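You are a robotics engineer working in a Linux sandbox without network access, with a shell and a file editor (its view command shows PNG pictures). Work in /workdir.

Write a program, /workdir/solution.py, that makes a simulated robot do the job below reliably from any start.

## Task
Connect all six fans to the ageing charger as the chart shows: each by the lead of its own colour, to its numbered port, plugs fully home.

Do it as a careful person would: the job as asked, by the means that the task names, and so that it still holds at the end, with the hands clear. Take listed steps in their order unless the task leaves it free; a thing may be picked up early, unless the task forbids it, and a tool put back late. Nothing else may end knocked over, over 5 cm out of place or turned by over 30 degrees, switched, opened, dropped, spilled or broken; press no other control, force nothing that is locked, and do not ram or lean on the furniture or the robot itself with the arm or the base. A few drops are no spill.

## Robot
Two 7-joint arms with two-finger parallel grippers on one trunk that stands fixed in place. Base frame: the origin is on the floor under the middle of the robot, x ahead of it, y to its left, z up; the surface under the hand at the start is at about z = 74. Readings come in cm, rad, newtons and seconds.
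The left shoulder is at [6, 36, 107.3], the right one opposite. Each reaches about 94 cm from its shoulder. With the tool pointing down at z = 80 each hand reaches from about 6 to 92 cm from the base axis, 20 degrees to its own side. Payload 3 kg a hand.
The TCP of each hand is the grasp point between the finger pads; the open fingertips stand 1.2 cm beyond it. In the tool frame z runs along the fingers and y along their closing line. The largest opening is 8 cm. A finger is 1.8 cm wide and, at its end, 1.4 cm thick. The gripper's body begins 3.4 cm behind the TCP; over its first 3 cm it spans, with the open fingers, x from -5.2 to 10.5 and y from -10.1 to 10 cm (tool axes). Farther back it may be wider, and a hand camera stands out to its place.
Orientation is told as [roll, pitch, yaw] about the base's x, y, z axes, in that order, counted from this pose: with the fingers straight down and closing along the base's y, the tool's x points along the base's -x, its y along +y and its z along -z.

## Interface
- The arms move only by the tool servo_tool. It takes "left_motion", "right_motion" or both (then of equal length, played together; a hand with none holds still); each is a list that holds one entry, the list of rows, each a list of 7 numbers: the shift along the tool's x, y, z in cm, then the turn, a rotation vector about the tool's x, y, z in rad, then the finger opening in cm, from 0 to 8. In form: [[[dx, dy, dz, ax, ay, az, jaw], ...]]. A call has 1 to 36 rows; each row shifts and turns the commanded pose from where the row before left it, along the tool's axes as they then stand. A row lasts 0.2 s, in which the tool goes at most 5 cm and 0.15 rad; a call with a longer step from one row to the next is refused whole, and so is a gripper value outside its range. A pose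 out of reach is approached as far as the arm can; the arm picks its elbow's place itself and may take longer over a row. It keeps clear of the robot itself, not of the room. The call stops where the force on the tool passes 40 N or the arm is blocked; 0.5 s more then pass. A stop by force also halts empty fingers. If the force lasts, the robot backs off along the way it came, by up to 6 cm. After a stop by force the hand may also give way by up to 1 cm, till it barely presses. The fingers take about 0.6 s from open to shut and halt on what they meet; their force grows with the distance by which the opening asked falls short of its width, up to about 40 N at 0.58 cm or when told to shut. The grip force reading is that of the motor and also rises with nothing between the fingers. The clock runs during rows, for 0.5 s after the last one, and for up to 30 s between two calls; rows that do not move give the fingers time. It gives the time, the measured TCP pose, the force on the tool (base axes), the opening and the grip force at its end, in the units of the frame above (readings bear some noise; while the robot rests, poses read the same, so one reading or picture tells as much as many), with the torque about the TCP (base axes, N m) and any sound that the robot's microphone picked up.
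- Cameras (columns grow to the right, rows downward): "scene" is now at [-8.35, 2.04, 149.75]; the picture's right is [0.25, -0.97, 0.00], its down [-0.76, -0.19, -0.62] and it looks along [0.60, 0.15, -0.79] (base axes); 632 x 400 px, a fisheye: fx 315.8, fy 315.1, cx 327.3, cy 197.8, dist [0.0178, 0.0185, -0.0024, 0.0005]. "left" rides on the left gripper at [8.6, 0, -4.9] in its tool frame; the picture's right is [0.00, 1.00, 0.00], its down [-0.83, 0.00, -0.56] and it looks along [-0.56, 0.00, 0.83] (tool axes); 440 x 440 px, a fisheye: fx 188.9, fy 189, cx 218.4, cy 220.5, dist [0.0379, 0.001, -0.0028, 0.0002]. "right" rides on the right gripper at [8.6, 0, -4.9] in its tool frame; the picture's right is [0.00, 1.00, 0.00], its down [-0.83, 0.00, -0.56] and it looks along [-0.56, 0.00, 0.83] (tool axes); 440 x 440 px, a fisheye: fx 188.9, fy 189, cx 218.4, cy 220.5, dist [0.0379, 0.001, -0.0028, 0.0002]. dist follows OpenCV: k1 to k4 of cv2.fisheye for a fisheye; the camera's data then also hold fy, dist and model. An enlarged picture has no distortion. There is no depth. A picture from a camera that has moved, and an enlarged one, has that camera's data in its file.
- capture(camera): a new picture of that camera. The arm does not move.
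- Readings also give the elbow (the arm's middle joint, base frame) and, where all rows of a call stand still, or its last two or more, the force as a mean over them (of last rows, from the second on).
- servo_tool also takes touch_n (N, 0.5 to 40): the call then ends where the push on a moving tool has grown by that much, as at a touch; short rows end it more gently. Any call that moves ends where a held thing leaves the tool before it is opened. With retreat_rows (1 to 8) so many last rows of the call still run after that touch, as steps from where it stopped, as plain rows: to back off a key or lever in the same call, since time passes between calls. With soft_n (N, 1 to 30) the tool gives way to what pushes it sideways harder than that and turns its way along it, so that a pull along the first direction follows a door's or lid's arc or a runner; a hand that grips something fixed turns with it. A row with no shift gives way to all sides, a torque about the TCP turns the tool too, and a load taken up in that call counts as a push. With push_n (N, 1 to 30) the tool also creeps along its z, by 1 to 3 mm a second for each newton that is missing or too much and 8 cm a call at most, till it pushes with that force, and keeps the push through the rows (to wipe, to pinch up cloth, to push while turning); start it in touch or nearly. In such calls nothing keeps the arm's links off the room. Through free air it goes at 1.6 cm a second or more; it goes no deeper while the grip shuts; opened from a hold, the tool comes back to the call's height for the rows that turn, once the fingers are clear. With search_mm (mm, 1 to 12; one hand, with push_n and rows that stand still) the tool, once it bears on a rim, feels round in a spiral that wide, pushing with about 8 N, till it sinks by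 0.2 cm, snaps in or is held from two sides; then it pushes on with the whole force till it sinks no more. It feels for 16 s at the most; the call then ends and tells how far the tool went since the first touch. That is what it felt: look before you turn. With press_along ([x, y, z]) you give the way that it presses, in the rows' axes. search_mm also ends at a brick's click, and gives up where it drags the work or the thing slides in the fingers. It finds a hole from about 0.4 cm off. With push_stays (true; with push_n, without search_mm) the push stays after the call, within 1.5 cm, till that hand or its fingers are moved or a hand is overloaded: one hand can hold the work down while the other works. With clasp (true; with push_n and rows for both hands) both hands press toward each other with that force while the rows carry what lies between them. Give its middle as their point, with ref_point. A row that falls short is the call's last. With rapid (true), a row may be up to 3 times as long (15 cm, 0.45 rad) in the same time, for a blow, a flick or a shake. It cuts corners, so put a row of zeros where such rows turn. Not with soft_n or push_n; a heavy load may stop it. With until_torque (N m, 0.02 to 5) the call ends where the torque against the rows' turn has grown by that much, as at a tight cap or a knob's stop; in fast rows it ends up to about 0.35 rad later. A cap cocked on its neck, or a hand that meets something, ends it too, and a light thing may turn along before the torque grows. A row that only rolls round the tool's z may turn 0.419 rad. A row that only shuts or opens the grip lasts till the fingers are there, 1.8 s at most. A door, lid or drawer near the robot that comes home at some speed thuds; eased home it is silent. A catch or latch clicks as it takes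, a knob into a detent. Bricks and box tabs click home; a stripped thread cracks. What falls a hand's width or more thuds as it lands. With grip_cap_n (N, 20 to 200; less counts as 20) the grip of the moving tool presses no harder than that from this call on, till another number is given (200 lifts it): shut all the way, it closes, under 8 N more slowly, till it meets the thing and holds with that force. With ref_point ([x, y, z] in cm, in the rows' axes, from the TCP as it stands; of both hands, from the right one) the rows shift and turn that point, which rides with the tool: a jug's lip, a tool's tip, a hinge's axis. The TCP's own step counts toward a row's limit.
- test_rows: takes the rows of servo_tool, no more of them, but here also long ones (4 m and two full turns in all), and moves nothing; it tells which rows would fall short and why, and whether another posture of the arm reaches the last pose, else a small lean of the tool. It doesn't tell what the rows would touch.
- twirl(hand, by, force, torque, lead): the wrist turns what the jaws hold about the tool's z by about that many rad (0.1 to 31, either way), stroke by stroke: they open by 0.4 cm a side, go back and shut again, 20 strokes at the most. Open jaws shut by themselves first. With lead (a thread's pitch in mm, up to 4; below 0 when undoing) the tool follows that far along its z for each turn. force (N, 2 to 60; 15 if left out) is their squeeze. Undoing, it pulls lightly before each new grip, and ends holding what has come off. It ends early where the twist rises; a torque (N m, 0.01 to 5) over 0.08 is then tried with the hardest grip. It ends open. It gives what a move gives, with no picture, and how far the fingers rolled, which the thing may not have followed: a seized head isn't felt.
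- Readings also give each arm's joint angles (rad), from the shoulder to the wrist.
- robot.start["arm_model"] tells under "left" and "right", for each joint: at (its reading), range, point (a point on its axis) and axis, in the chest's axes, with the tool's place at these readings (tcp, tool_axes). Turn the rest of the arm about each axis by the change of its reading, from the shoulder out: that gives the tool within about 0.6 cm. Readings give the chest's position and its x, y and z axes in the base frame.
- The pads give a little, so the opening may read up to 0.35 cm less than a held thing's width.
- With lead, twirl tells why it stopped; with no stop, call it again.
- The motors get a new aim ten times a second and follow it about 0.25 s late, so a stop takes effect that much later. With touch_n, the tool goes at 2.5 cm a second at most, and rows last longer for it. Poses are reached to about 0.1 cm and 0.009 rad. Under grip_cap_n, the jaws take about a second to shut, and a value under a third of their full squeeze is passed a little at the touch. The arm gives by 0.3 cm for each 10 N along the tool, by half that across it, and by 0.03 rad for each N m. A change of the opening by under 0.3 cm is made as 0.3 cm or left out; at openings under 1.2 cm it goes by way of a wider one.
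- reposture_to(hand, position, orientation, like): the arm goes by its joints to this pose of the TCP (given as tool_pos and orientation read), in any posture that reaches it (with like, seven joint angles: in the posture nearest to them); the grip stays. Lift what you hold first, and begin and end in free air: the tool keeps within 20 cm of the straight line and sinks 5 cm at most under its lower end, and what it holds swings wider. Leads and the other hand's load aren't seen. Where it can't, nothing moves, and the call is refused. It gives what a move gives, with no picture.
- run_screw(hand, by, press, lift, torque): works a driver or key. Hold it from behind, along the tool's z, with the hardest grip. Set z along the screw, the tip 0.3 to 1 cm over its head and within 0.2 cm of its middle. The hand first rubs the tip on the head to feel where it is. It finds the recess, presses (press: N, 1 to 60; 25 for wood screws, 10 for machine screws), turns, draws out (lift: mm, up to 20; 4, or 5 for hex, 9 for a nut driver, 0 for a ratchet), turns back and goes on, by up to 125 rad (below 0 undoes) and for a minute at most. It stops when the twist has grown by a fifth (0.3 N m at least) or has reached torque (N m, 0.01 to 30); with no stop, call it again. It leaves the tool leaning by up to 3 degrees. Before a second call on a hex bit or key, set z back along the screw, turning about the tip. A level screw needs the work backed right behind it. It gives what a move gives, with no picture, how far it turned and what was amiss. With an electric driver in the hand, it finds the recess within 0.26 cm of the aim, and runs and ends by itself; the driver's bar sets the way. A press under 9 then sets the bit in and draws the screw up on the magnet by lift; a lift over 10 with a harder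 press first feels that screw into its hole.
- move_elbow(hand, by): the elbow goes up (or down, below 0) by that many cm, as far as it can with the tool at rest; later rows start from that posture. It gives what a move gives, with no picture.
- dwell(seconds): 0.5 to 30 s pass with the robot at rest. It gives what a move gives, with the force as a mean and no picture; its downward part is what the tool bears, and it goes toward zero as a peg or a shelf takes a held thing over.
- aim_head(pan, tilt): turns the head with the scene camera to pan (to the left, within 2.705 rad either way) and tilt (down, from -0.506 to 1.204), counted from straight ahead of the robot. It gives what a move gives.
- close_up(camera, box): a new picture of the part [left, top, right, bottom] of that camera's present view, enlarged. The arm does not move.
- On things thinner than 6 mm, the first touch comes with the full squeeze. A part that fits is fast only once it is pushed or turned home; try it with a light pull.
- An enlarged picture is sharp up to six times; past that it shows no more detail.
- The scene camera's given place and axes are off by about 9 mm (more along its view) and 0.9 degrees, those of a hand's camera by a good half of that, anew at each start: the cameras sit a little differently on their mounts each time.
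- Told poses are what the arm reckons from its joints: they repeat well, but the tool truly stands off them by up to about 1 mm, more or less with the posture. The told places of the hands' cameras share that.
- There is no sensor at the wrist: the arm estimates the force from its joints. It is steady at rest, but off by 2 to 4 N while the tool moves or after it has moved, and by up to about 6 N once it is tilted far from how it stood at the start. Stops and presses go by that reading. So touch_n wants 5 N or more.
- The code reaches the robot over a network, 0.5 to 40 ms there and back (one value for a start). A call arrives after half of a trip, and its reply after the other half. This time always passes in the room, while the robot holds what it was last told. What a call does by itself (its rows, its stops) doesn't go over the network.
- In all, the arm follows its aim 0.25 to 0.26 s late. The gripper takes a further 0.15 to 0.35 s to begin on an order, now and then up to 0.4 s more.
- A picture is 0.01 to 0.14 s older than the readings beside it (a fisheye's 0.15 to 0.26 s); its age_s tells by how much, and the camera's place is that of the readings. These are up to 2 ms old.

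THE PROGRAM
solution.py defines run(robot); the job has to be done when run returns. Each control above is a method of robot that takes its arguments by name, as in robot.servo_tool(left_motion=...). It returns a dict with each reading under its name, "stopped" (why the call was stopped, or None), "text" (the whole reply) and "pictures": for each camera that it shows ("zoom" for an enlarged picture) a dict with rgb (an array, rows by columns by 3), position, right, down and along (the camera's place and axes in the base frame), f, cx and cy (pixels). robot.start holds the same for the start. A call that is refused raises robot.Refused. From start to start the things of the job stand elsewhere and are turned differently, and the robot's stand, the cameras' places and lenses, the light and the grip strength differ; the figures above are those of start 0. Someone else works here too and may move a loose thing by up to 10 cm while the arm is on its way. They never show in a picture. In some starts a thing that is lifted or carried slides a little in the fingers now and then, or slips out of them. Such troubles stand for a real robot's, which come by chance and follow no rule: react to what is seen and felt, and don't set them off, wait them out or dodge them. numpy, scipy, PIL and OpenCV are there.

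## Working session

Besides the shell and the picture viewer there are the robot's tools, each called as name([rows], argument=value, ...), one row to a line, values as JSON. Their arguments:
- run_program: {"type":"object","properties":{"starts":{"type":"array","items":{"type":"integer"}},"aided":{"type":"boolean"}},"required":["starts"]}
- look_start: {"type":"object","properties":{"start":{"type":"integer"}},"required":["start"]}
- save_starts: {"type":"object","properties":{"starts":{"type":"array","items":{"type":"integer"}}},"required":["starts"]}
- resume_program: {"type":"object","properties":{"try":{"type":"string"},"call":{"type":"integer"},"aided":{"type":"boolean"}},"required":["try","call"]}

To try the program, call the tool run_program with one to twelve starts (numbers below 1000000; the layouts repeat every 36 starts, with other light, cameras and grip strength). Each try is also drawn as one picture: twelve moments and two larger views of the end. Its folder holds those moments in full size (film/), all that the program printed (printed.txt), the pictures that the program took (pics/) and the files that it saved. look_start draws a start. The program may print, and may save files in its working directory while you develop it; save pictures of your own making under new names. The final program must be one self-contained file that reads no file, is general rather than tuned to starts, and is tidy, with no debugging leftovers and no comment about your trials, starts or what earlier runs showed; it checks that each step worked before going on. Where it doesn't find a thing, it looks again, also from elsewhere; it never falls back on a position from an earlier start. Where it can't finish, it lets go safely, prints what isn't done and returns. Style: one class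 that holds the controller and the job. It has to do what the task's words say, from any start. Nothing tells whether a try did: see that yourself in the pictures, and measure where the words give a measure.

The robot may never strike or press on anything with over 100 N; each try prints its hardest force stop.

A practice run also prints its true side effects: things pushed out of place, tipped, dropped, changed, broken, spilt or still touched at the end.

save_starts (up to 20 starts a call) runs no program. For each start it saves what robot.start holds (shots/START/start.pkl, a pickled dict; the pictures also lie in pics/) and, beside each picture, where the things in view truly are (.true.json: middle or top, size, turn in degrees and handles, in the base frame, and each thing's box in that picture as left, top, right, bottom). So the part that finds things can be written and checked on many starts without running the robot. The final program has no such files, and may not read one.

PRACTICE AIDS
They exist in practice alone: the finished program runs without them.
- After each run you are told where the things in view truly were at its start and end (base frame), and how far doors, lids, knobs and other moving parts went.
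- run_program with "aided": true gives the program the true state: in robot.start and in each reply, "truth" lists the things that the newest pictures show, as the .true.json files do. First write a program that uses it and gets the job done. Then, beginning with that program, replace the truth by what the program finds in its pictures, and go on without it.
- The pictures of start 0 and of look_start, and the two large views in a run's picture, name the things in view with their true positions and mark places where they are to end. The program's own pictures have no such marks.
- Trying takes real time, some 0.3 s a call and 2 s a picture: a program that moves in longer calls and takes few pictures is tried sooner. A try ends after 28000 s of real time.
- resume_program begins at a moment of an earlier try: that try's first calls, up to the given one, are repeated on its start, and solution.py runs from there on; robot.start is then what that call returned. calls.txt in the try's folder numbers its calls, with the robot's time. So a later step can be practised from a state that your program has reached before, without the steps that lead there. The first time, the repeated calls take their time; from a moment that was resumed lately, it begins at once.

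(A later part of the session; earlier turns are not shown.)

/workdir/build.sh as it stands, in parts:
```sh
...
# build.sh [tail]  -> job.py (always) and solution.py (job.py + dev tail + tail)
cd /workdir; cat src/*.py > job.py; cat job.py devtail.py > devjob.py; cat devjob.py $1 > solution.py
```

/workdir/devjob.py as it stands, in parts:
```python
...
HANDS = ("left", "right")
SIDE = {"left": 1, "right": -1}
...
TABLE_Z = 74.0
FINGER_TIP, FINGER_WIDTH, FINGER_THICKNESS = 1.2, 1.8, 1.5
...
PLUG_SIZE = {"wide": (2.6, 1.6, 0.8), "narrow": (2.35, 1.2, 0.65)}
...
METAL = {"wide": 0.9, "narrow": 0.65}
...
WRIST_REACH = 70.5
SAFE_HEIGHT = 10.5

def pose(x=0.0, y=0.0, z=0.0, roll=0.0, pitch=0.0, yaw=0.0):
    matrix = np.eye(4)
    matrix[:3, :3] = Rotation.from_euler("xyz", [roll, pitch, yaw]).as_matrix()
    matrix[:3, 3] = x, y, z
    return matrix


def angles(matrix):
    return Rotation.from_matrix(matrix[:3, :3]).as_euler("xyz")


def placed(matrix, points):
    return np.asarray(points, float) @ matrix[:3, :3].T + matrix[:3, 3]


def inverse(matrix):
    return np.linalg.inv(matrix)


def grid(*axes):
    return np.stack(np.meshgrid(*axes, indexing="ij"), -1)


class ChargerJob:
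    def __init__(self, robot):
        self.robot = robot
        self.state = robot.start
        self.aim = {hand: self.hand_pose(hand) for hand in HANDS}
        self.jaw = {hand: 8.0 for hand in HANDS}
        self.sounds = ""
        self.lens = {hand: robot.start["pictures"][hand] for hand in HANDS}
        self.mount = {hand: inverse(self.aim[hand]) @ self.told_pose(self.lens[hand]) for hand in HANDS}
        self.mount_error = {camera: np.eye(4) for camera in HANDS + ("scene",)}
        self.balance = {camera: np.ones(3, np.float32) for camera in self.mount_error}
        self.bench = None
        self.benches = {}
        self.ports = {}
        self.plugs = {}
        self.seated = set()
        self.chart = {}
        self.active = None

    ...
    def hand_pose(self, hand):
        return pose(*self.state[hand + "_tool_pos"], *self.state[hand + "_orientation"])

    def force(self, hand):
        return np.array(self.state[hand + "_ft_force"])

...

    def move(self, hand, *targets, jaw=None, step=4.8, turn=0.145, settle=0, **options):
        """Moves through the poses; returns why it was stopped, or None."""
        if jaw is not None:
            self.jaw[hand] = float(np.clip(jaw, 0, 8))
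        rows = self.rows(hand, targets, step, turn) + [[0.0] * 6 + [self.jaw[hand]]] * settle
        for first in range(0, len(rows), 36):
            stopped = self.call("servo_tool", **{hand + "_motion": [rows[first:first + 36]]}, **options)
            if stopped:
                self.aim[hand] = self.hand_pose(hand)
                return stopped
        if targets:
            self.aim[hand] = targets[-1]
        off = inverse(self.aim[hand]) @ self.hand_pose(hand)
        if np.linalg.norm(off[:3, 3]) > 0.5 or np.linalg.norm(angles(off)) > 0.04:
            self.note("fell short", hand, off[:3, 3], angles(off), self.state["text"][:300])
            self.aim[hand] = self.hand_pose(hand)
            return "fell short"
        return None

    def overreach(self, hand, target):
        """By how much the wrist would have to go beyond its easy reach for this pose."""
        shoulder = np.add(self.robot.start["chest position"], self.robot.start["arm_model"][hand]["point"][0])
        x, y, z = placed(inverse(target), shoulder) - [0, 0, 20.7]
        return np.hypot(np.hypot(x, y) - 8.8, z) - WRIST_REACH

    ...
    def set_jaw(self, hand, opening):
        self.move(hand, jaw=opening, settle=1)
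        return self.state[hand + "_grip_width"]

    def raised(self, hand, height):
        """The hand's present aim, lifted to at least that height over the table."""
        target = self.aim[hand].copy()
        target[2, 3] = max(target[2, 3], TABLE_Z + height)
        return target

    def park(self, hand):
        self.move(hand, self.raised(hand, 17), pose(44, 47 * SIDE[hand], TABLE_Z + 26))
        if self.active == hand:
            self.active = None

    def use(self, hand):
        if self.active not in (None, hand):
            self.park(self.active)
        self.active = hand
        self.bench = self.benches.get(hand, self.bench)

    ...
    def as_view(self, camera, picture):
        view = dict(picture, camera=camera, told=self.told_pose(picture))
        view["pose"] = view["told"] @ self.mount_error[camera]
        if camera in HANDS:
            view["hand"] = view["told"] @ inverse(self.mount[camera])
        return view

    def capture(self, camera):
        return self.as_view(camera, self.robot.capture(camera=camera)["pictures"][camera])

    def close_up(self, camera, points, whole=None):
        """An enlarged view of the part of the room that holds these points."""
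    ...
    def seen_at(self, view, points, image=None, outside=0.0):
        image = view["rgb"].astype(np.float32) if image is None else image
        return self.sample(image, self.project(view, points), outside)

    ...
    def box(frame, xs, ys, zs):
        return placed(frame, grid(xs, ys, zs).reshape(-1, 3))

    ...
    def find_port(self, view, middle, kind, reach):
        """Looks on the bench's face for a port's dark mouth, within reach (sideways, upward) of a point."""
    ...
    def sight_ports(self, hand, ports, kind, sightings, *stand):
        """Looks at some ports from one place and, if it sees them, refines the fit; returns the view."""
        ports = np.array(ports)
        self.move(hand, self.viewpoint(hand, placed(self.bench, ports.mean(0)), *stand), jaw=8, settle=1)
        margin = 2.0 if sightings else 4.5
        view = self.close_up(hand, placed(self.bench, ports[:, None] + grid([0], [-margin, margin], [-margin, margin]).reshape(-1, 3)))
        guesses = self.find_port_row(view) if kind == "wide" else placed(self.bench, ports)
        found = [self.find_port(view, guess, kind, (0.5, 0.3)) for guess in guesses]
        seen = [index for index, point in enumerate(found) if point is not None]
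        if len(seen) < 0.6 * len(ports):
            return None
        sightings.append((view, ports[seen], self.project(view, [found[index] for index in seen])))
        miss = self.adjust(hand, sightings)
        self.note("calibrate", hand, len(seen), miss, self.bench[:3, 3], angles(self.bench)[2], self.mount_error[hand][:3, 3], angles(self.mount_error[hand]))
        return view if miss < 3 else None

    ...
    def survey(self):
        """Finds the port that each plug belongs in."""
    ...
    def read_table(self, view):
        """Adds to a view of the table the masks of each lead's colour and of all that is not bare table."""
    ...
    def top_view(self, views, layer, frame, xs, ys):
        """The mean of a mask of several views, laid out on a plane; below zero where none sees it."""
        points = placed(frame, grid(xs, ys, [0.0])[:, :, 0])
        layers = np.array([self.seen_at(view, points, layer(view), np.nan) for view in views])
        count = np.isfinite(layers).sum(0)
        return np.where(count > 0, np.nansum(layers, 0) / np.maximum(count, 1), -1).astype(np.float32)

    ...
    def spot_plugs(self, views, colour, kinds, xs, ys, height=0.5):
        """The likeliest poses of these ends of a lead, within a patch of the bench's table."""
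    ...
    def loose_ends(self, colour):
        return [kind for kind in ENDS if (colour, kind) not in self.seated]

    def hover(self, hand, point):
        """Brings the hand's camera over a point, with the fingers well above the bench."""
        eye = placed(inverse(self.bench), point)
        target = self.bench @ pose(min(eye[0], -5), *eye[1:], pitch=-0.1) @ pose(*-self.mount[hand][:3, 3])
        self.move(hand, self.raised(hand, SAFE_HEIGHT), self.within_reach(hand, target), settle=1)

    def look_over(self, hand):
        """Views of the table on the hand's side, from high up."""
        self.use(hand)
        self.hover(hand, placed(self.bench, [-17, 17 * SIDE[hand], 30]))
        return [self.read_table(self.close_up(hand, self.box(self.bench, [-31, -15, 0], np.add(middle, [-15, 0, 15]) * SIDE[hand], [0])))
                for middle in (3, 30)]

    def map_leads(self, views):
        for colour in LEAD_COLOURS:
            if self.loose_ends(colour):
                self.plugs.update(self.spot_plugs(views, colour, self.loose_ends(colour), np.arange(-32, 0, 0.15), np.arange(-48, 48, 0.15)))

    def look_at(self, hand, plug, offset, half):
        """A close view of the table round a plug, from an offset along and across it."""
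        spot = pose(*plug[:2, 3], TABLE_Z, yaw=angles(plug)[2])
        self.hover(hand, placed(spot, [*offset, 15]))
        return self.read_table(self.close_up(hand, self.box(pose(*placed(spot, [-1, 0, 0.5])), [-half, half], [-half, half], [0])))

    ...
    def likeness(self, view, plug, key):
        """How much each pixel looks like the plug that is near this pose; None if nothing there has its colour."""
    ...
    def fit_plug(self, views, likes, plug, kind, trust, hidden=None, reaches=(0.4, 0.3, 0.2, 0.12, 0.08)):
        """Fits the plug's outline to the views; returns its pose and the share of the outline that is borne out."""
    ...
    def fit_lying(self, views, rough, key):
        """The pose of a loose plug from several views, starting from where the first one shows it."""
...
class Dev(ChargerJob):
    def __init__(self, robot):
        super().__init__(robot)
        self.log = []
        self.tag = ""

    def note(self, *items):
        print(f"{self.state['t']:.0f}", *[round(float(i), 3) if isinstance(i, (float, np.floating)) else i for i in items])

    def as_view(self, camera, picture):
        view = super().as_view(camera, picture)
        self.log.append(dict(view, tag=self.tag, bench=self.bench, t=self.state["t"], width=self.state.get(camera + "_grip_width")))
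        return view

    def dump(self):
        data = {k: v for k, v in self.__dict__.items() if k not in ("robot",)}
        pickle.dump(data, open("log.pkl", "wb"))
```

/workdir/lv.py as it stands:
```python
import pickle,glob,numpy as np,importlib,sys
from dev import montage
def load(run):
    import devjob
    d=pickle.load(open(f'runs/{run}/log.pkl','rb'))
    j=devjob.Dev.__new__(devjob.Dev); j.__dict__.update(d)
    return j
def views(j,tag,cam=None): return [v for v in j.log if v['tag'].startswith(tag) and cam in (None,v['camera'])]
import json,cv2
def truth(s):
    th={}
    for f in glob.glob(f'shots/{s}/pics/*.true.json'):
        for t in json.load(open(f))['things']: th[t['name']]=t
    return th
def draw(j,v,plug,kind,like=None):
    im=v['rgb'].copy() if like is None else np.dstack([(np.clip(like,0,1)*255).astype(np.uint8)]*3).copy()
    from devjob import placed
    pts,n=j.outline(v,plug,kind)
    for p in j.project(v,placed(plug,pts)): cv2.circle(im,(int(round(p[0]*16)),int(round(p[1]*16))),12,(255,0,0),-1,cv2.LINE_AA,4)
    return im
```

```bash
cd /workdir; sed -i 's/jaw=8, settle=1)/jaw=8, settle=STILL)/' src/20_survey.py; sed -i 's/self.within_reach(hand, target), settle=1)/self.within_reach(hand, target), settle=STILL)/' src/30_find.py
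sed -i 's/^SAFE_HEIGHT = 10.5/SAFE_HEIGHT, CARRY_HEIGHT = 10.5, 8.0\nSTILL = 4\nGRIPPER_BODY = [(x, side * y, 3.4) for x, y in ((5.3, 2.5), (1.7, 10.1), (-10.5, 5)) for side in (1, -1)]/' src/00_head.py
cat >> src/30_find.py <<'E'

    def spot_near(self, view, key, half):
        middle = placed(inverse(self.bench), self.plugs[key][:3, 3])
        span = np.arange(-half, half, 0.1 if half < 8 else 0.15)
        found = self.spot_plugs([view], key[0], self.loose_ends(key[0]), middle[0] + span, middle[1] + span)
        self.plugs.update(found)
        return key in found

    def inspect(self, hand, key):
        """Looks at a plug closely from three places; returns its pose and the views, or None if it lies elsewhere."""
        expected = self.plugs[key]
        views = [self.look_at(hand, expected, (-3.5, 0), 4.5)]
        if not self.spot_near(views[0], key, 7.5) or np.linalg.norm((self.plugs[key] - expected)[:2, 3]) > 2:
            if not self.spot_near(self.look_at(hand, expected, (-3.5, 0), 11), key, 16):
                del self.plugs[key]
            return None
        views += [self.look_at(hand, self.plugs[key], (-5, side), 3.8) for side in (7, -7)]
        plug, share = self.fit_lying(views, self.plugs[key], key)
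        self.note("inspect", key, hand, share, placed(inverse(self.bench), plug[:3, 3]), angles(plug))
        if share < 0.45:
            return None
        self.plugs[key] = plug
        return plug, views
E
cat > src/50_grasp.py <<'E'

    # ---------------------------------------------------------------- picking up and laying down

    def obstacles(self, views, plug, key):
        """Points round the plug that all views show as taken by something else than its own lead."""
        length, width, _ = PLUG_SIZE[key[1]]
        level = pose(*plug[:2, 3], TABLE_Z, yaw=angles(plug)[2])
        local = grid(np.arange(-6.5, 3, 0.1), np.arange(-3.6, 3.65, 0.1), np.arange(0.18, 5, 0.14)).reshape(95, -1, 3)
        points = placed(level, local)
        seen = np.array([self.seen_at(view, points, view["clutter"], np.nan) for view in views])
        taken = ~(seen < 0.9).any(0) & (np.isfinite(seen).sum(0) >= 2) & np.isfinite(seen[0])
        x, y = local[..., 0], np.abs(local[..., 1])
        own = self.seen_at(views[0], points, cv2.dilate(views[0]["masks"][key[0]], np.ones((7, 7)))) > 0.3
        own &= y < np.maximum(width / 2 + 0.5, -0.3 * x)
        own |= (x > 0) & (x < length / 2 + METAL[key[1]] + 0.5) & (y < width / 2)
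        return points[taken & ~own]

    def has_neighbour(self, key):
        return any(0 < abs(self.ports[key][1, 3] - self.ports[other][1, 3]) < 4 for other in self.seated)

    def holds_for(self, key):
        """Where along the plug the fingers may stand while it goes in, the best place first."""
        if key[1] == "narrow":
            return -0.8, -0.4, -1.2, -0.1
        return (-1.65,) if self.has_neighbour(key) else (-1.1, -0.7, -1.4, -1.65, -0.3)

    def home(self, key):
        """The pose of a plug that is fully in its port."""
        return self.bench @ self.ports[key] @ pose(x=-PLUG_SIZE[key[1]][0] / 2)

    def reaches_port(self, hand, key):
        return self.overreach(hand, self.home(key) @ pose(self.holds_for(key)[0] + 0.5, 0, 1)) < 1

    def body_clears(self, target):
        """Whether the gripper's body keeps off the table, the charger and the fans in this pose."""
        x, _, z = placed(inverse(self.bench) @ target, GRIPPER_BODY).T
        return z.min() > 1.5 and ((x < -0.3) | (z > 7.8)).all()

    def choose_grip(self, hand, key, plug, obstacles, barred):
        """The cheapest way to take the plug: (pose of the hand, opening, whether it can go in so, name)."""
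        length, width, height = PLUG_SIZE[key[1]]
        _, pitch, yaw = angles(plug)
        holds = self.holds_for(key) if self.reaches_port(hand, key) else ()
        choices = []
        for along, tip, skew, lean, play in itertools.product(
                dict.fromkeys(holds + (-0.5, 0.2, -1.2, 0.9, 1.3, -3.1, -4.0, -5.0)), (0.12, 0.42), (0, 0.15, -0.15, 0.35, -0.35, 0.6, -0.6),
                (1, 0), (0.45, 0.25)):
            on_cable = along < -3
            if (along, tip) in barred or (on_cable and tip > 0.2) or (lean == 0 and abs(pitch) < 0.1):
                continue
            middle = placed(pose(*plug[:3, 3], pitch=pitch, yaw=yaw), [along, 0, 0])
            target = pose(*middle, pitch=pitch * lean, yaw=yaw + skew) @ pose(z=FINGER_TIP + tip - height / 2)
            lowest = placed(target, [[-FINGER_WIDTH / 2, 0, -FINGER_TIP], [FINGER_WIDTH / 2, 0, -FINGER_TIP]])[:, 2].min()
            target[2, 3] += max(0, TABLE_Z + (0.06 if on_cable else tip) - lowest) - (0.06 + 0.3 * (middle[2] > TABLE_Z + 1)) * on_cable
            if not self.body_clears(target) or self.overreach(hand, target) > 1 or not -2.6 < (yaw + skew) * SIDE[hand] < 1.3:
                continue
            opening = (0.9 if on_cable else width) / np.cos(skew) + FINGER_WIDTH * abs(np.tan(skew)) + 2 * play
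            x, y, z = placed(inverse(target), obstacles).T
            hit = (np.abs(x) < FINGER_WIDTH / 2 + 0.05) & (np.abs(y) < opening / 2 + FINGER_THICKNESS) & (z > -FINGER_TIP + 0.3 * (tip > 0.2))
            crowding = len(np.unique(np.round(obstacles[hit, :2] / 0.1), axis=0)) * 0.01
            direct = along in holds and tip < 0.2 and abs(skew) < 0.2 and abs(pitch * (1 - lean)) < 0.1 and crowding < 0.12
            cost = 0.1 * holds.index(along) if direct else 2 + 0.1 * abs(along + 0.5) + 0.5 * (tip > 0.2) + on_cable
            choices.append((cost + 4 * crowding + 2 * abs(skew) + 0.3 * (play < 0.3), target, opening, direct, (along, tip)))
        if not choices:
            return None
        best = min(choices, key=lambda choice: choice[0])
        self.note("grip", best[0], best[2:], angles(inverse(plug) @ best[1]))
        return best[1:]

    def take(self, hand, target, opening):
        """Comes down on the table and shuts the fingers; returns how far short it stopped, or None if it had to give up."""
        above = target @ pose(z=3)
        self.move(hand, pose(z=max(0, TABLE_Z + SAFE_HEIGHT - above[2, 3])) @ above, jaw=opening, settle=1)
        self.move(hand, above, step=3, settle=1)
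        self.move(hand, target, step=0.5, touch_n=7, settle=2)
        short = (inverse(target) @ self.hand_pose(hand))[2, 3]
        if short > 0.5:
            self.note("blocked", short)
            return None
        self.set_jaw(hand, 0)
        self.note("take", (inverse(target) @ self.hand_pose(hand))[:3, 3], self.state[hand + "_grip_width"], self.state[hand + "_grip_force"])
        return short

    def let_go(self, hand):
        self.set_jaw(hand, self.state[hand + "_grip_width"] + 0.9)
        self.move(hand, self.raised(hand, SAFE_HEIGHT), step=3)

    def free_spot(self, hand, key, view):
        """A clear place on the table from which the plug can be taken to its port."""
        cell = 0.25
        xs, ys = np.arange(-30, -2, cell), np.arange(-46, 46, cell)
        others = view["clutter"] * (1 - 0.8 * cv2.dilate(view["masks"][key[0]], np.ones((5, 5))))
        layers = np.array([self.top_view([view], lambda _: others, self.bench @ pose(z=z), xs, ys) for z in np.arange(0.2, 3, 0.4)])
        weights = np.linspace(1, 0.4, len(layers))[:, None, None]
        taken = (np.where(layers < 0, 1, layers) * weights).max(0)
        crowding = sum(ndimage.uniform_filter(taken, (int(long / cell), int(wide / cell)), mode="constant", cval=1) * weight
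                       for long, wide, weight in ((4, 6.5, 60), (6.5, 9, 20)))
        here, port = placed(inverse(self.bench), self.plugs[key][:3, 3]), self.ports[key][:3, 3]
        x, y = np.moveaxis(grid(xs, ys), -1, 0)
        cost = crowding + 0.06 * np.hypot(x - here[0], y - here[1]) + 0.05 * np.hypot(x + 11, y - port[1]) + 5 * (x > -8.5)
        takers = [taker for taker in HANDS if self.reaches_port(taker, key)]
        for index in np.argsort(cost, axis=None):
            spot = self.bench @ pose(x.flat[index] + 0.8, y.flat[index], PLUG_SIZE[key[1]][2] / 2)
            if max(self.overreach(hand, spot), min(self.overreach(taker, spot) for taker in takers)) < 0:
                return spot
        return self.plugs[key]

    def lay_down(self, hand, key, held, spot):
        """Puts the plug, held as it is, on a spot of the table."""
        target = spot @ inverse(held)
        target[2, 3] = max(target[2, 3] + 0.15, TABLE_Z + FINGER_TIP + 0.2 + FINGER_WIDTH / 2 * abs(np.sin(angles(target)[1])))
        self.move(hand, self.raised(hand, CARRY_HEIGHT), pose(z=TABLE_Z + CARRY_HEIGHT - target[2, 3]) @ target, pose(z=2) @ target, step=3)
        self.move(hand, target, step=0.5, touch_n=7, settle=1)
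        self.let_go(hand)
        self.plugs[key] = spot
E
cat > src/60_insert.py <<'E'

    # ---------------------------------------------------------------- plugging in

    def holding(self, hand, kind):
        return -0.36 < self.state[hand + "_grip_width"] - PLUG_SIZE[kind][1] < 0.08

    def measure_held(self, hand, key, held, extra=()):
        """Looks at the plug between the fingers; returns its pose in the hand (None if unsure) and the view."""
        kind = key[1]
        nose = PLUG_SIZE[kind][0] / 2 + METAL[kind]
        corners = self.box(self.hand_pose(hand) @ held, [-2.8, nose], [-1.6, 1.6], [-0.8, 0.8])
        view = self.close_up(hand, np.concatenate([corners, np.reshape(extra, (-1, 3))]))
        fingers = view["hand"]

        def hidden(points):
            rays = view["pose"][:3, 3] + (points - view["pose"][:3, 3]) * np.linspace(0.75, 1, 12)[:, None, None]
            x, y, z = np.moveaxis(placed(inverse(fingers), rays), -1, 0)
            return ((np.abs(x) < 1.05) & (np.abs(y) > self.state[hand + "_grip_width"] / 2 - 0.1) & (z > -1.3)).any(0)

        like = self.likeness(view, fingers @ held, key)
        if like is None:
            return None, view
        plug, share = self.fit_plug([view], [like], fingers @ held, kind, np.array([0.2, 0.05, 0.02, 0.01, 0.02, 0.01]), hidden)
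        self.note("held", share, (inverse(fingers) @ plug)[:3, 3], angles(inverse(fingers) @ plug), "prior", held[:3, 3], angles(held))
        self.log[-1].update(held=held, fit=inverse(fingers) @ plug, key=key)
        return (inverse(fingers) @ plug if share > 0.4 else None), view

    def push_home(self, hand, key, held, port):
        """Pushes the held plug into the port from just before it; returns whether it snapped in."""
        metal = METAL[key[1]]

        def at(depth):
            return port @ pose(x=depth - metal - PLUG_SIZE[key[1]][0] / 2) @ inverse(held)

        self.move(hand, at(-0.5), step=0.8, settle=2)
        lag = pose(*(at(-0.5) - self.hand_pose(hand))[:3, 3] * [0, 1, 1])
        self.sounds = ""
        stopped = self.move(hand, lag @ at(-0.3), lag @ at(metal + 0.75), step=0.17, touch_n=27, settle=1, pressing=True)
        reached = inverse(at(metal)) @ self.hand_pose(hand)
        self.note("push", lag[1:3, 3], reached[:3, 3], angles(reached), self.force(hand), self.sounds.strip(), (stopped or "")[:30])
        if "snap" not in self.sounds:
            self.move(hand, at(-2), step=0.8, pressing=True)
            return False
        if not stopped:
            self.move(hand, lag @ at(metal + reached[0, 3] + 0.03), step=0.4, settle=1, pressing=True)
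        return True

    def withdraw(self, hand, key, held):
        """Opens the fingers just enough to slide them off the seated plug, backward, and rises."""
        length, width, _ = PLUG_SIZE[key[1]]
        self.set_jaw(hand, max(self.state[hand + "_grip_width"] + 0.33, width + (0.2 if self.has_neighbour(key) else 0.6)))
        overlap = FINGER_WIDTH / 2 + length / 2 - held[0, 3]
        if self.has_neighbour(key):
            self.move(hand, pose(*-self.bench[:3, 0] * (overlap + 0.4)) @ self.aim[hand], step=0.5, pressing=True)
        self.move(hand, pose(z=1.5) @ self.aim[hand], self.raised(hand, SAFE_HEIGHT), step=2.5)

    def plug_in(self, hand, key, held):
        """Takes the held plug to its port; returns whether it is home, and how it is held if it still is."""
        kind = key[1]
        port = self.bench @ self.ports[key]
        standoff = pose(x=-2.1 - METAL[kind] - PLUG_SIZE[kind][0] / 2)
        target = port @ standoff @ inverse(held)
        self.move(hand, self.raised(hand, CARRY_HEIGHT), pose(z=TABLE_Z + CARRY_HEIGHT - target[2, 3]) @ target, step=3)
        for rise in (0.08, 0.25, -0.1, 0.4, -0.25):
            self.move(hand, port @ standoff @ inverse(held), step=1.5, settle=STILL)
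            if not self.holding(hand, kind):
                return False, None
            measured, view = self.measure_held(hand, key, held, self.box(port, [0], [-1, 1], [-0.8, 0.8]))
            if measured is None:
                return False, held
            held = measured
            mouth = self.find_port(view, port[:3, 3], kind, (0.35, 0.3))
            self.note("mouth", None if mouth is None else mouth - port[:3, 3])
            seen = port.copy()
            if mouth is not None:
                seen[:3, 3] = mouth
            if self.push_home(hand, key, held, seen @ pose(z=rise)):
                self.withdraw(hand, key, held)
                return "pop" not in self.sounds, None
        return False, held

    # ---------------------------------------------------------------- the job

    def choose_hand(self, key):
        def cost(hand):
            pick = self.overreach(hand, self.plugs[key] @ pose(x=-0.8))
            port = self.overreach(hand, self.home(key))
            return max(pick, port, -4) + 20 * (pick > 0.8) + 10 * (not self.reaches_port(hand, key)) - 1.5 * (hand == self.active) + 0.01 * port

        return min(HANDS, key=cost)

    def locate(self, key):
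        """Finds a loose plug, looking over the whole table if need be; returns the hand for it, its pose and views of it."""
        for _ in range(4):
            for hand in sorted(HANDS, key=lambda hand: -SIDE[hand] * self.ports[key[0], "narrow"][1, 3]):
                if key not in self.plugs:
                    self.map_leads(self.look_over(hand))
            if key not in self.plugs:
                return None
            hand = self.choose_hand(key)
            self.use(hand)
            found = self.inspect(hand, key)
            if found and self.choose_hand(key) == hand:
                return (hand, *found)
        return None

    def look_for_room(self, hand, key):
        middle = (placed(inverse(self.bench), self.plugs[key][:3, 3])[1] + self.ports[key][1, 3]) / 2
        self.hover(hand, placed(self.bench, [-17, middle, 30]))
        return self.free_spot(hand, key, self.read_table(self.close_up(hand, self.box(self.bench, [-30, -2], [middle - 16, middle + 16], [0]))))

    def connect(self, key):
        """Makes one attempt at a plug: puts it in, or lays it where it is easier to take."""
        found = self.locate(key)
        if not found:
            return
        hand, plug, views = found
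        grip = self.choose_grip(hand, key, plug, self.obstacles(views, plug, key), self.barred.setdefault(key, set()))
        if grip is None:
            self.barred[key].clear()
            return
        target, opening, direct, name = grip
        spot = None if direct else self.look_for_room(hand, key)
        short = self.take(hand, target, opening)
        if short is None or self.state[hand + "_grip_width"] < 0.12:
            self.barred[key].add(name)
            self.let_go(hand)
            return
        self.barred[key].clear()
        lying = inverse(self.hand_pose(hand)) @ plug
        held = pose(lying[0, 3], 0, lying[2, 3], pitch=angles(lying)[1])
        if direct and short < 0.2 and self.holding(hand, key[1]):
            self.move(hand, self.aim[hand] @ pose(-0.5, 0, 1.5), step=1.5, settle=STILL)
            measured, _ = self.measure_held(hand, key, held)
            if measured is not None:
                home, held = self.plug_in(hand, key, measured)
                if home:
                    self.seated.add(key)
                if held is None:
                    self.let_go(hand) if not home else None
                    return
        self.move(hand, self.raised(hand, CARRY_HEIGHT), step=3)
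        self.lay_down(hand, key, held, self.look_for_room(hand, key) if spot is None else spot)
E
python3 - <<'E'
a=open('src/10_arms.py').read()
a=a.replace('''        self.seated = set()
''','''        self.seated = set()
        self.barred = {}
''')
a=a.replace("turn=0.145, settle=0, **options","turn=0.145, settle=0, pressing=False, **options")
a=a.replace("        if np.linalg.norm(off[:3, 3]) > 0.5 or np.linalg.norm(angles(off)) > 0.04:","        if not pressing and (np.linalg.norm(off[:3, 3]) > 0.5 or np.linalg.norm(angles(off)) > 0.04):")
a=a.replace("self.move(hand, jaw=opening, settle=1)","self.move(hand, jaw=opening, settle=1, pressing=True)")
open('src/10_arms.py','w').write(a)
d=open('devtail.py').read()
d=d.replace('if k not in ("robot",)}','if k not in ("robot", "note")}')
d=d.replace('''        print(f"{self.state['t']:.0f}", *[''','''        if items[0] not in self.quiet:
            self.out.write(" ".join(map(str, [f"{self.state['t']:.0f} #{self.calls}", *[''').replace("else i for i in items])","else i for i in items]])) + '\\n')\n            self.out.flush()")
d=d.replace('''        self.tag = ""
''','''        self.tag = ""
        self.calls = 0
        self.quiet = ()
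        self.out = open("notes.txt", "w")

    def call(self, control, **arguments):
        self.calls += 1
        stopped = super().call(control, **arguments)
        if self.state.get("heard") and "snap" not in str(self.state["heard"]):
            self.note("heard", self.state["heard"])
        if stopped:
            self.note("stopped", stopped[:150], arguments.get("touch_n"))
        return stopped
''').replace('("robot", "note")','("robot", "note", "out")').replace('''        view = super().as_view(camera, picture)
''','''        view = super().as_view(camera, picture)
        self.calls += 1
''').replace('t=self.state["t"],','t=self.state["t"], call=self.calls,')
open('devtail.py','w').write(d)
E
cat > t3.py <<'E'


def run(robot):
    job = Dev(robot)
    t0 = time.time()
    try:
        job.tag = "survey"
        job.note(job.survey())
        order = [(c, k) for c in ("pink", "white", "purple", "blue", "yellow", "green") for k in ("narrow", "wide")]
        for key in order:
            for attempt in range(3):
                if key not in job.seated:
                    job.tag = f"{key[0]} {key[1]} {attempt}"
                    job.note("=====", job.tag)
                    job.connect(key)
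        job.park(job.active)
        job.tag = "end"
        job.close_up("scene", job.box(job.bench, [-30, 5], [-36, 36], [0]), job.capture("scene"))
        print("seated", len(job.seated), "real", time.time() - t0)
    finally:
        job.dump()
E
./build.sh t3.py; cat devtail.py; python3 -c "import solution"
cat > tmp/f4.py <<'E'
from lv import *
from devjob import *
import time
st=pickle.load(open('shots/0/start.pkl','rb'))
class R: start=st
for s in (3,8,15):
  j=load(f'014_start{s}'); j.robot=R; j.note=print
  for tag in dict.fromkeys(v['tag'] for v in j.log if v['tag'].startswith('close')):
    key=tuple(tag.split()[1:]); vs=views(j,tag); j.bench=vs[0]['bench']
    for v in vs: j.read_table(v)
    p,q=j.fit_lying(vs,vs[0]['rough'],key)
    t=time.time()
    o=j.obstacles(vs,p,key); h=j.choose_hand(key); print(s,key,h,len(o),end=' ')
    g=j.choose_grip(h,key,p,o,set())
print(time.time()-t)
E
PYTHONPATH=$PYTHONPATH:. python3 tmp/f4.py
```

```text
import pickle, time
np.set_printoptions(precision=3, suppress=True, linewidth=200)


class Dev(ChargerJob):
    def __init__(self, robot):
        super().__init__(robot)
        self.log = []
        self.tag = ""
        self.calls = 0
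        self.quiet = ()
        self.out = open("notes.txt", "w")

    def call(self, control, **arguments):
        self.calls += 1
        stopped = super().call(control, **arguments)
        if self.state.get("heard") and "snap" not in str(self.state["heard"]):
            self.note("heard", self.state["heard"])
        if stopped:
            self.note("stopped", stopped[:150], arguments.get("touch_n"))
        return stopped

    def note(self, *items):
        if items[0] not in self.quiet:
            self.out.write(" ".join(map(str, [f"{self.state['t']:.0f} #{self.calls}", *[round(float(i), 3) if isinstance(i, (float, np.floating)) else i for i in items]])) + '\n')
            self.out.flush()

    def as_view(self, camera, picture):
        view = super().as_view(camera, picture)
        self.calls += 1
        self.log.append(dict(view, tag=self.tag, bench=self.bench, t=self.state["t"], call=self.calls, width=self.state.get(camera + "_grip_width")))
        return view

    def dump(self):
        data = {k: v for k, v in self.__dict__.items() if k not in ("robot", "note", "out")}
        pickle.dump(data, open("log.pkl", "wb"))
3 ('purple', 'wide') right 1763 grip 0.56 (np.float64(2.5), True, (-0.3, 0.12)) [-0.061  0.     0.   ]
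3 ('white', 'wide') right 1043 grip 0.5800000000000001 (np.float64(2.1), True, (-1.1, 0.12)) [-0.08  0.   -0.  ]
3 ('white', 'narrow') right 793 grip 0.5 (np.float64(2.385671123713328), True, (-1.2, 0.12)) [-0.063 -0.01  -0.15 ]
3 ('pink', 'narrow') right 257 grip 0.0 (np.float64(2.1), True, (-0.8, 0.12)) [0.068 0.    0.   ]
3 ('pink', 'wide') right 1366 grip 0.52 (np.float64(2.5), True, (-0.3, 0.12)) [-0.067  0.     0.   ]
3 ('blue', 'wide') left 372 grip 2.0 (np.float64(2.5), False, (-0.5, 0.12)) [-0.103 -0.     0.   ]
3 ('blue', 'narrow') left 894 grip 0.0 (np.float64(2.1), True, (-0.8, 0.12)) [ 0.008  0.    -0.   ]
3 ('yellow', 'narrow') left 1277 grip 0.0 (np.float64(2.1), True, (-0.8, 0.12)) [-0.139  0.    -0.   ]
3 ('yellow', 'wide') right 431 grip 0.04 (np.float64(2.5), True, (-1.1, 0.12)) [-0.044  0.     0.   ]
3 ('green', 'wide') right 3344 grip 0.0 (np.float64(2.5), True, (-1.1, 0.12)) [ 0.001  0.    -0.   ]
8 ('purple', 'wide') right 613 grip 0.1 (np.float64(2.5), True, (-0.7, 0.12)) [ 0.015  0.    -0.   ]
8 ('white', 'wide') right 460 grip 0.0 (np.float64(2.5), True, (-1.1, 0.12)) [-0.066  0.    -0.   ]
8 ('white', 'narrow') right 540 grip 0.0 (np.float64(2.1), True, (-0.8, 0.12)) [-0.023  0.    -0.   ]
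8 ('pink', 'narrow') right 1388 grip 0.0 (np.float64(2.1), True, (-0.8, 0.12)) [-0.04  0.   -0.  ]
8 ('pink', 'wide') right 413 grip 0.0 (np.float64(2.5), True, (-1.1, 0.12)) [-0.082  0.    -0.   ]
8 ('blue', 'narrow') left 1245 grip 0.0 (np.float64(2.1), True, (-0.8, 0.12)) [-0.166  0.    -0.   ]
8 ('blue', 'wide') right 169 grip 0.0 (np.float64(2.5), True, (-1.1, 0.12)) [-0.093  0.     0.   ]
8 ('yellow', 'wide') right 339 grip 0.5 (np.float64(2.5), True, (-0.7, 0.12)) [0.031 0.    0.   ]
8 ('yellow', 'narrow') left 664 grip 0.0 (np.float64(2.1), True, (-0.8, 0.12)) [-0.095  0.     0.   ]
8 ('green', 'wide') right 398 grip 0.0 (np.float64(2.5), True, (-1.1, 0.12)) [-0.103  0.     0.   ]
15 ('purple', 'wide') right 432 grip 0.1 (np.float64(2.5), True, (-0.7, 0.12)) [ 0.029  0.    -0.   ]
15 ('white', 'narrow') right 602 grip 0.0 (np.float64(2.1), True, (-0.8, 0.12)) [-0.12  0.    0.  ]
15 ('white', 'wide') right 443 grip 0.0 (np.float64(2.5), True, (-1.1, 0.12)) [0.031 0.    0.   ]
15 ('pink', 'narrow') right 1433 grip 0.0 (np.float64(2.1), True, (-0.8, 0.12)) [ 0.047  0.    -0.   ]
15 ('pink', 'wide') right 283 grip 0.0 (np.float64(2.5), True, (-1.1, 0.12)) [ 0.148  0.    -0.   ]
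15 ('blue', 'wide') left 2849 grip 3.3600000000000003 (np.float64(2.5), False, (1.3, 0.42)) [-0.038  0.     0.   ]
15 ('blue', 'narrow') left 3358 grip 1.26 (np.float64(1.985671123713328), True, (-0.1, 0.12)) [-0.119  0.018  0.149]
15 ('yellow', 'wide') right 2017 grip 0.78 (np.float64(2.7902137007827936), True, (-0.3, 0.12)) [-0.126  0.019  0.149]
15 ('yellow', 'narrow') left 1456 grip 0.3 (np.float64(1.7), True, (-0.8, 0.12)) [-0.06  0.   -0.  ]
15 ('green', 'wide') left 267 grip 0.0 (np.float64(2.5), True, (-1.1, 0.12)) [-0.015  0.    -0.   ]
0.08404350280761719
```

```bash
cd /workdir && ls && cat build.sh && cat t3.py && cat devtail.py && wc -l src/*.py
```

```text
ba0.py
base.py
body.py
build.sh
dev.py
devjob.py
devtail.py
job.py
lv.py
pics
runs
shots
show.py
solution.py
src
start0
t1.py
t2.py
t3.py
tmp
#!/bin/bash
# build.sh [tail]  -> job.py (always) and solution.py (job.py + dev tail + tail)
cd /workdir; cat src/*.py > job.py; cat job.py devtail.py > devjob.py; cat devjob.py $1 > solution.py


def run(robot):
    job = Dev(robot)
    t0 = time.time()
    try:
        job.tag = "survey"
        job.note(job.survey())
        order = [(c, k) for c in ("pink", "white", "purple", "blue", "yellow", "green") for k in ("narrow", "wide")]
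        for key in order:
            for attempt in range(3):
                if key not in job.seated:
                    job.tag = f"{key[0]} {key[1]} {attempt}"
                    job.note("=====", job.tag)
                    job.connect(key)
        job.park(job.active)
        job.tag = "end"
        job.close_up("scene", job.box(job.bench, [-30, 5], [-36, 36], [0]), job.capture("scene"))
        print("seated", len(job.seated), "real", time.time() - t0)
    finally:
        job.dump()


import pickle, time
np.set_printoptions(precision=3, suppress=True, linewidth=200)


class Dev(ChargerJob):
    def __init__(self, robot):
        super().__init__(robot)
        self.log = []
        self.tag = ""
        self.calls = 0
        self.quiet = ()
        self.out = open("notes.txt", "w")

    def call(self, control, **arguments):
        self.calls += 1
        stopped = super().call(control, **arguments)
        if self.state.get("heard") and "snap" not in str(self.state["heard"]):
            self.note("heard", self.state["heard"])
        if stopped:
            self.note("stopped", stopped[:150], arguments.get("touch_n"))
        return stopped

    def note(self, *items):
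        if items[0] not in self.quiet:
            self.out.write(" ".join(map(str, [f"{self.state['t']:.0f} #{self.calls}", *[round(float(i), 3) if isinstance(i, (float, np.floating)) else i for i in items]])) + '\n')
            self.out.flush()

    def as_view(self, camera, picture):
        view = super().as_view(camera, picture)
        self.calls += 1
        self.log.append(dict(view, tag=self.tag, bench=self.bench, t=self.state["t"], call=self.calls, width=self.state.get(camera + "_grip_width")))
        return view

    def dump(self):
        data = {k: v for k, v in self.__dict__.items() if k not in ("robot", "note", "out")}
        pickle.dump(data, open("log.pkl", "wb"))
   63 src/00_head.py
  163 src/10_arms.py
  187 src/20_survey.py
  125 src/30_find.py
  100 src/40_fit.py
  115 src/50_grasp.py
  143 src/60_insert.py
  896 total
```

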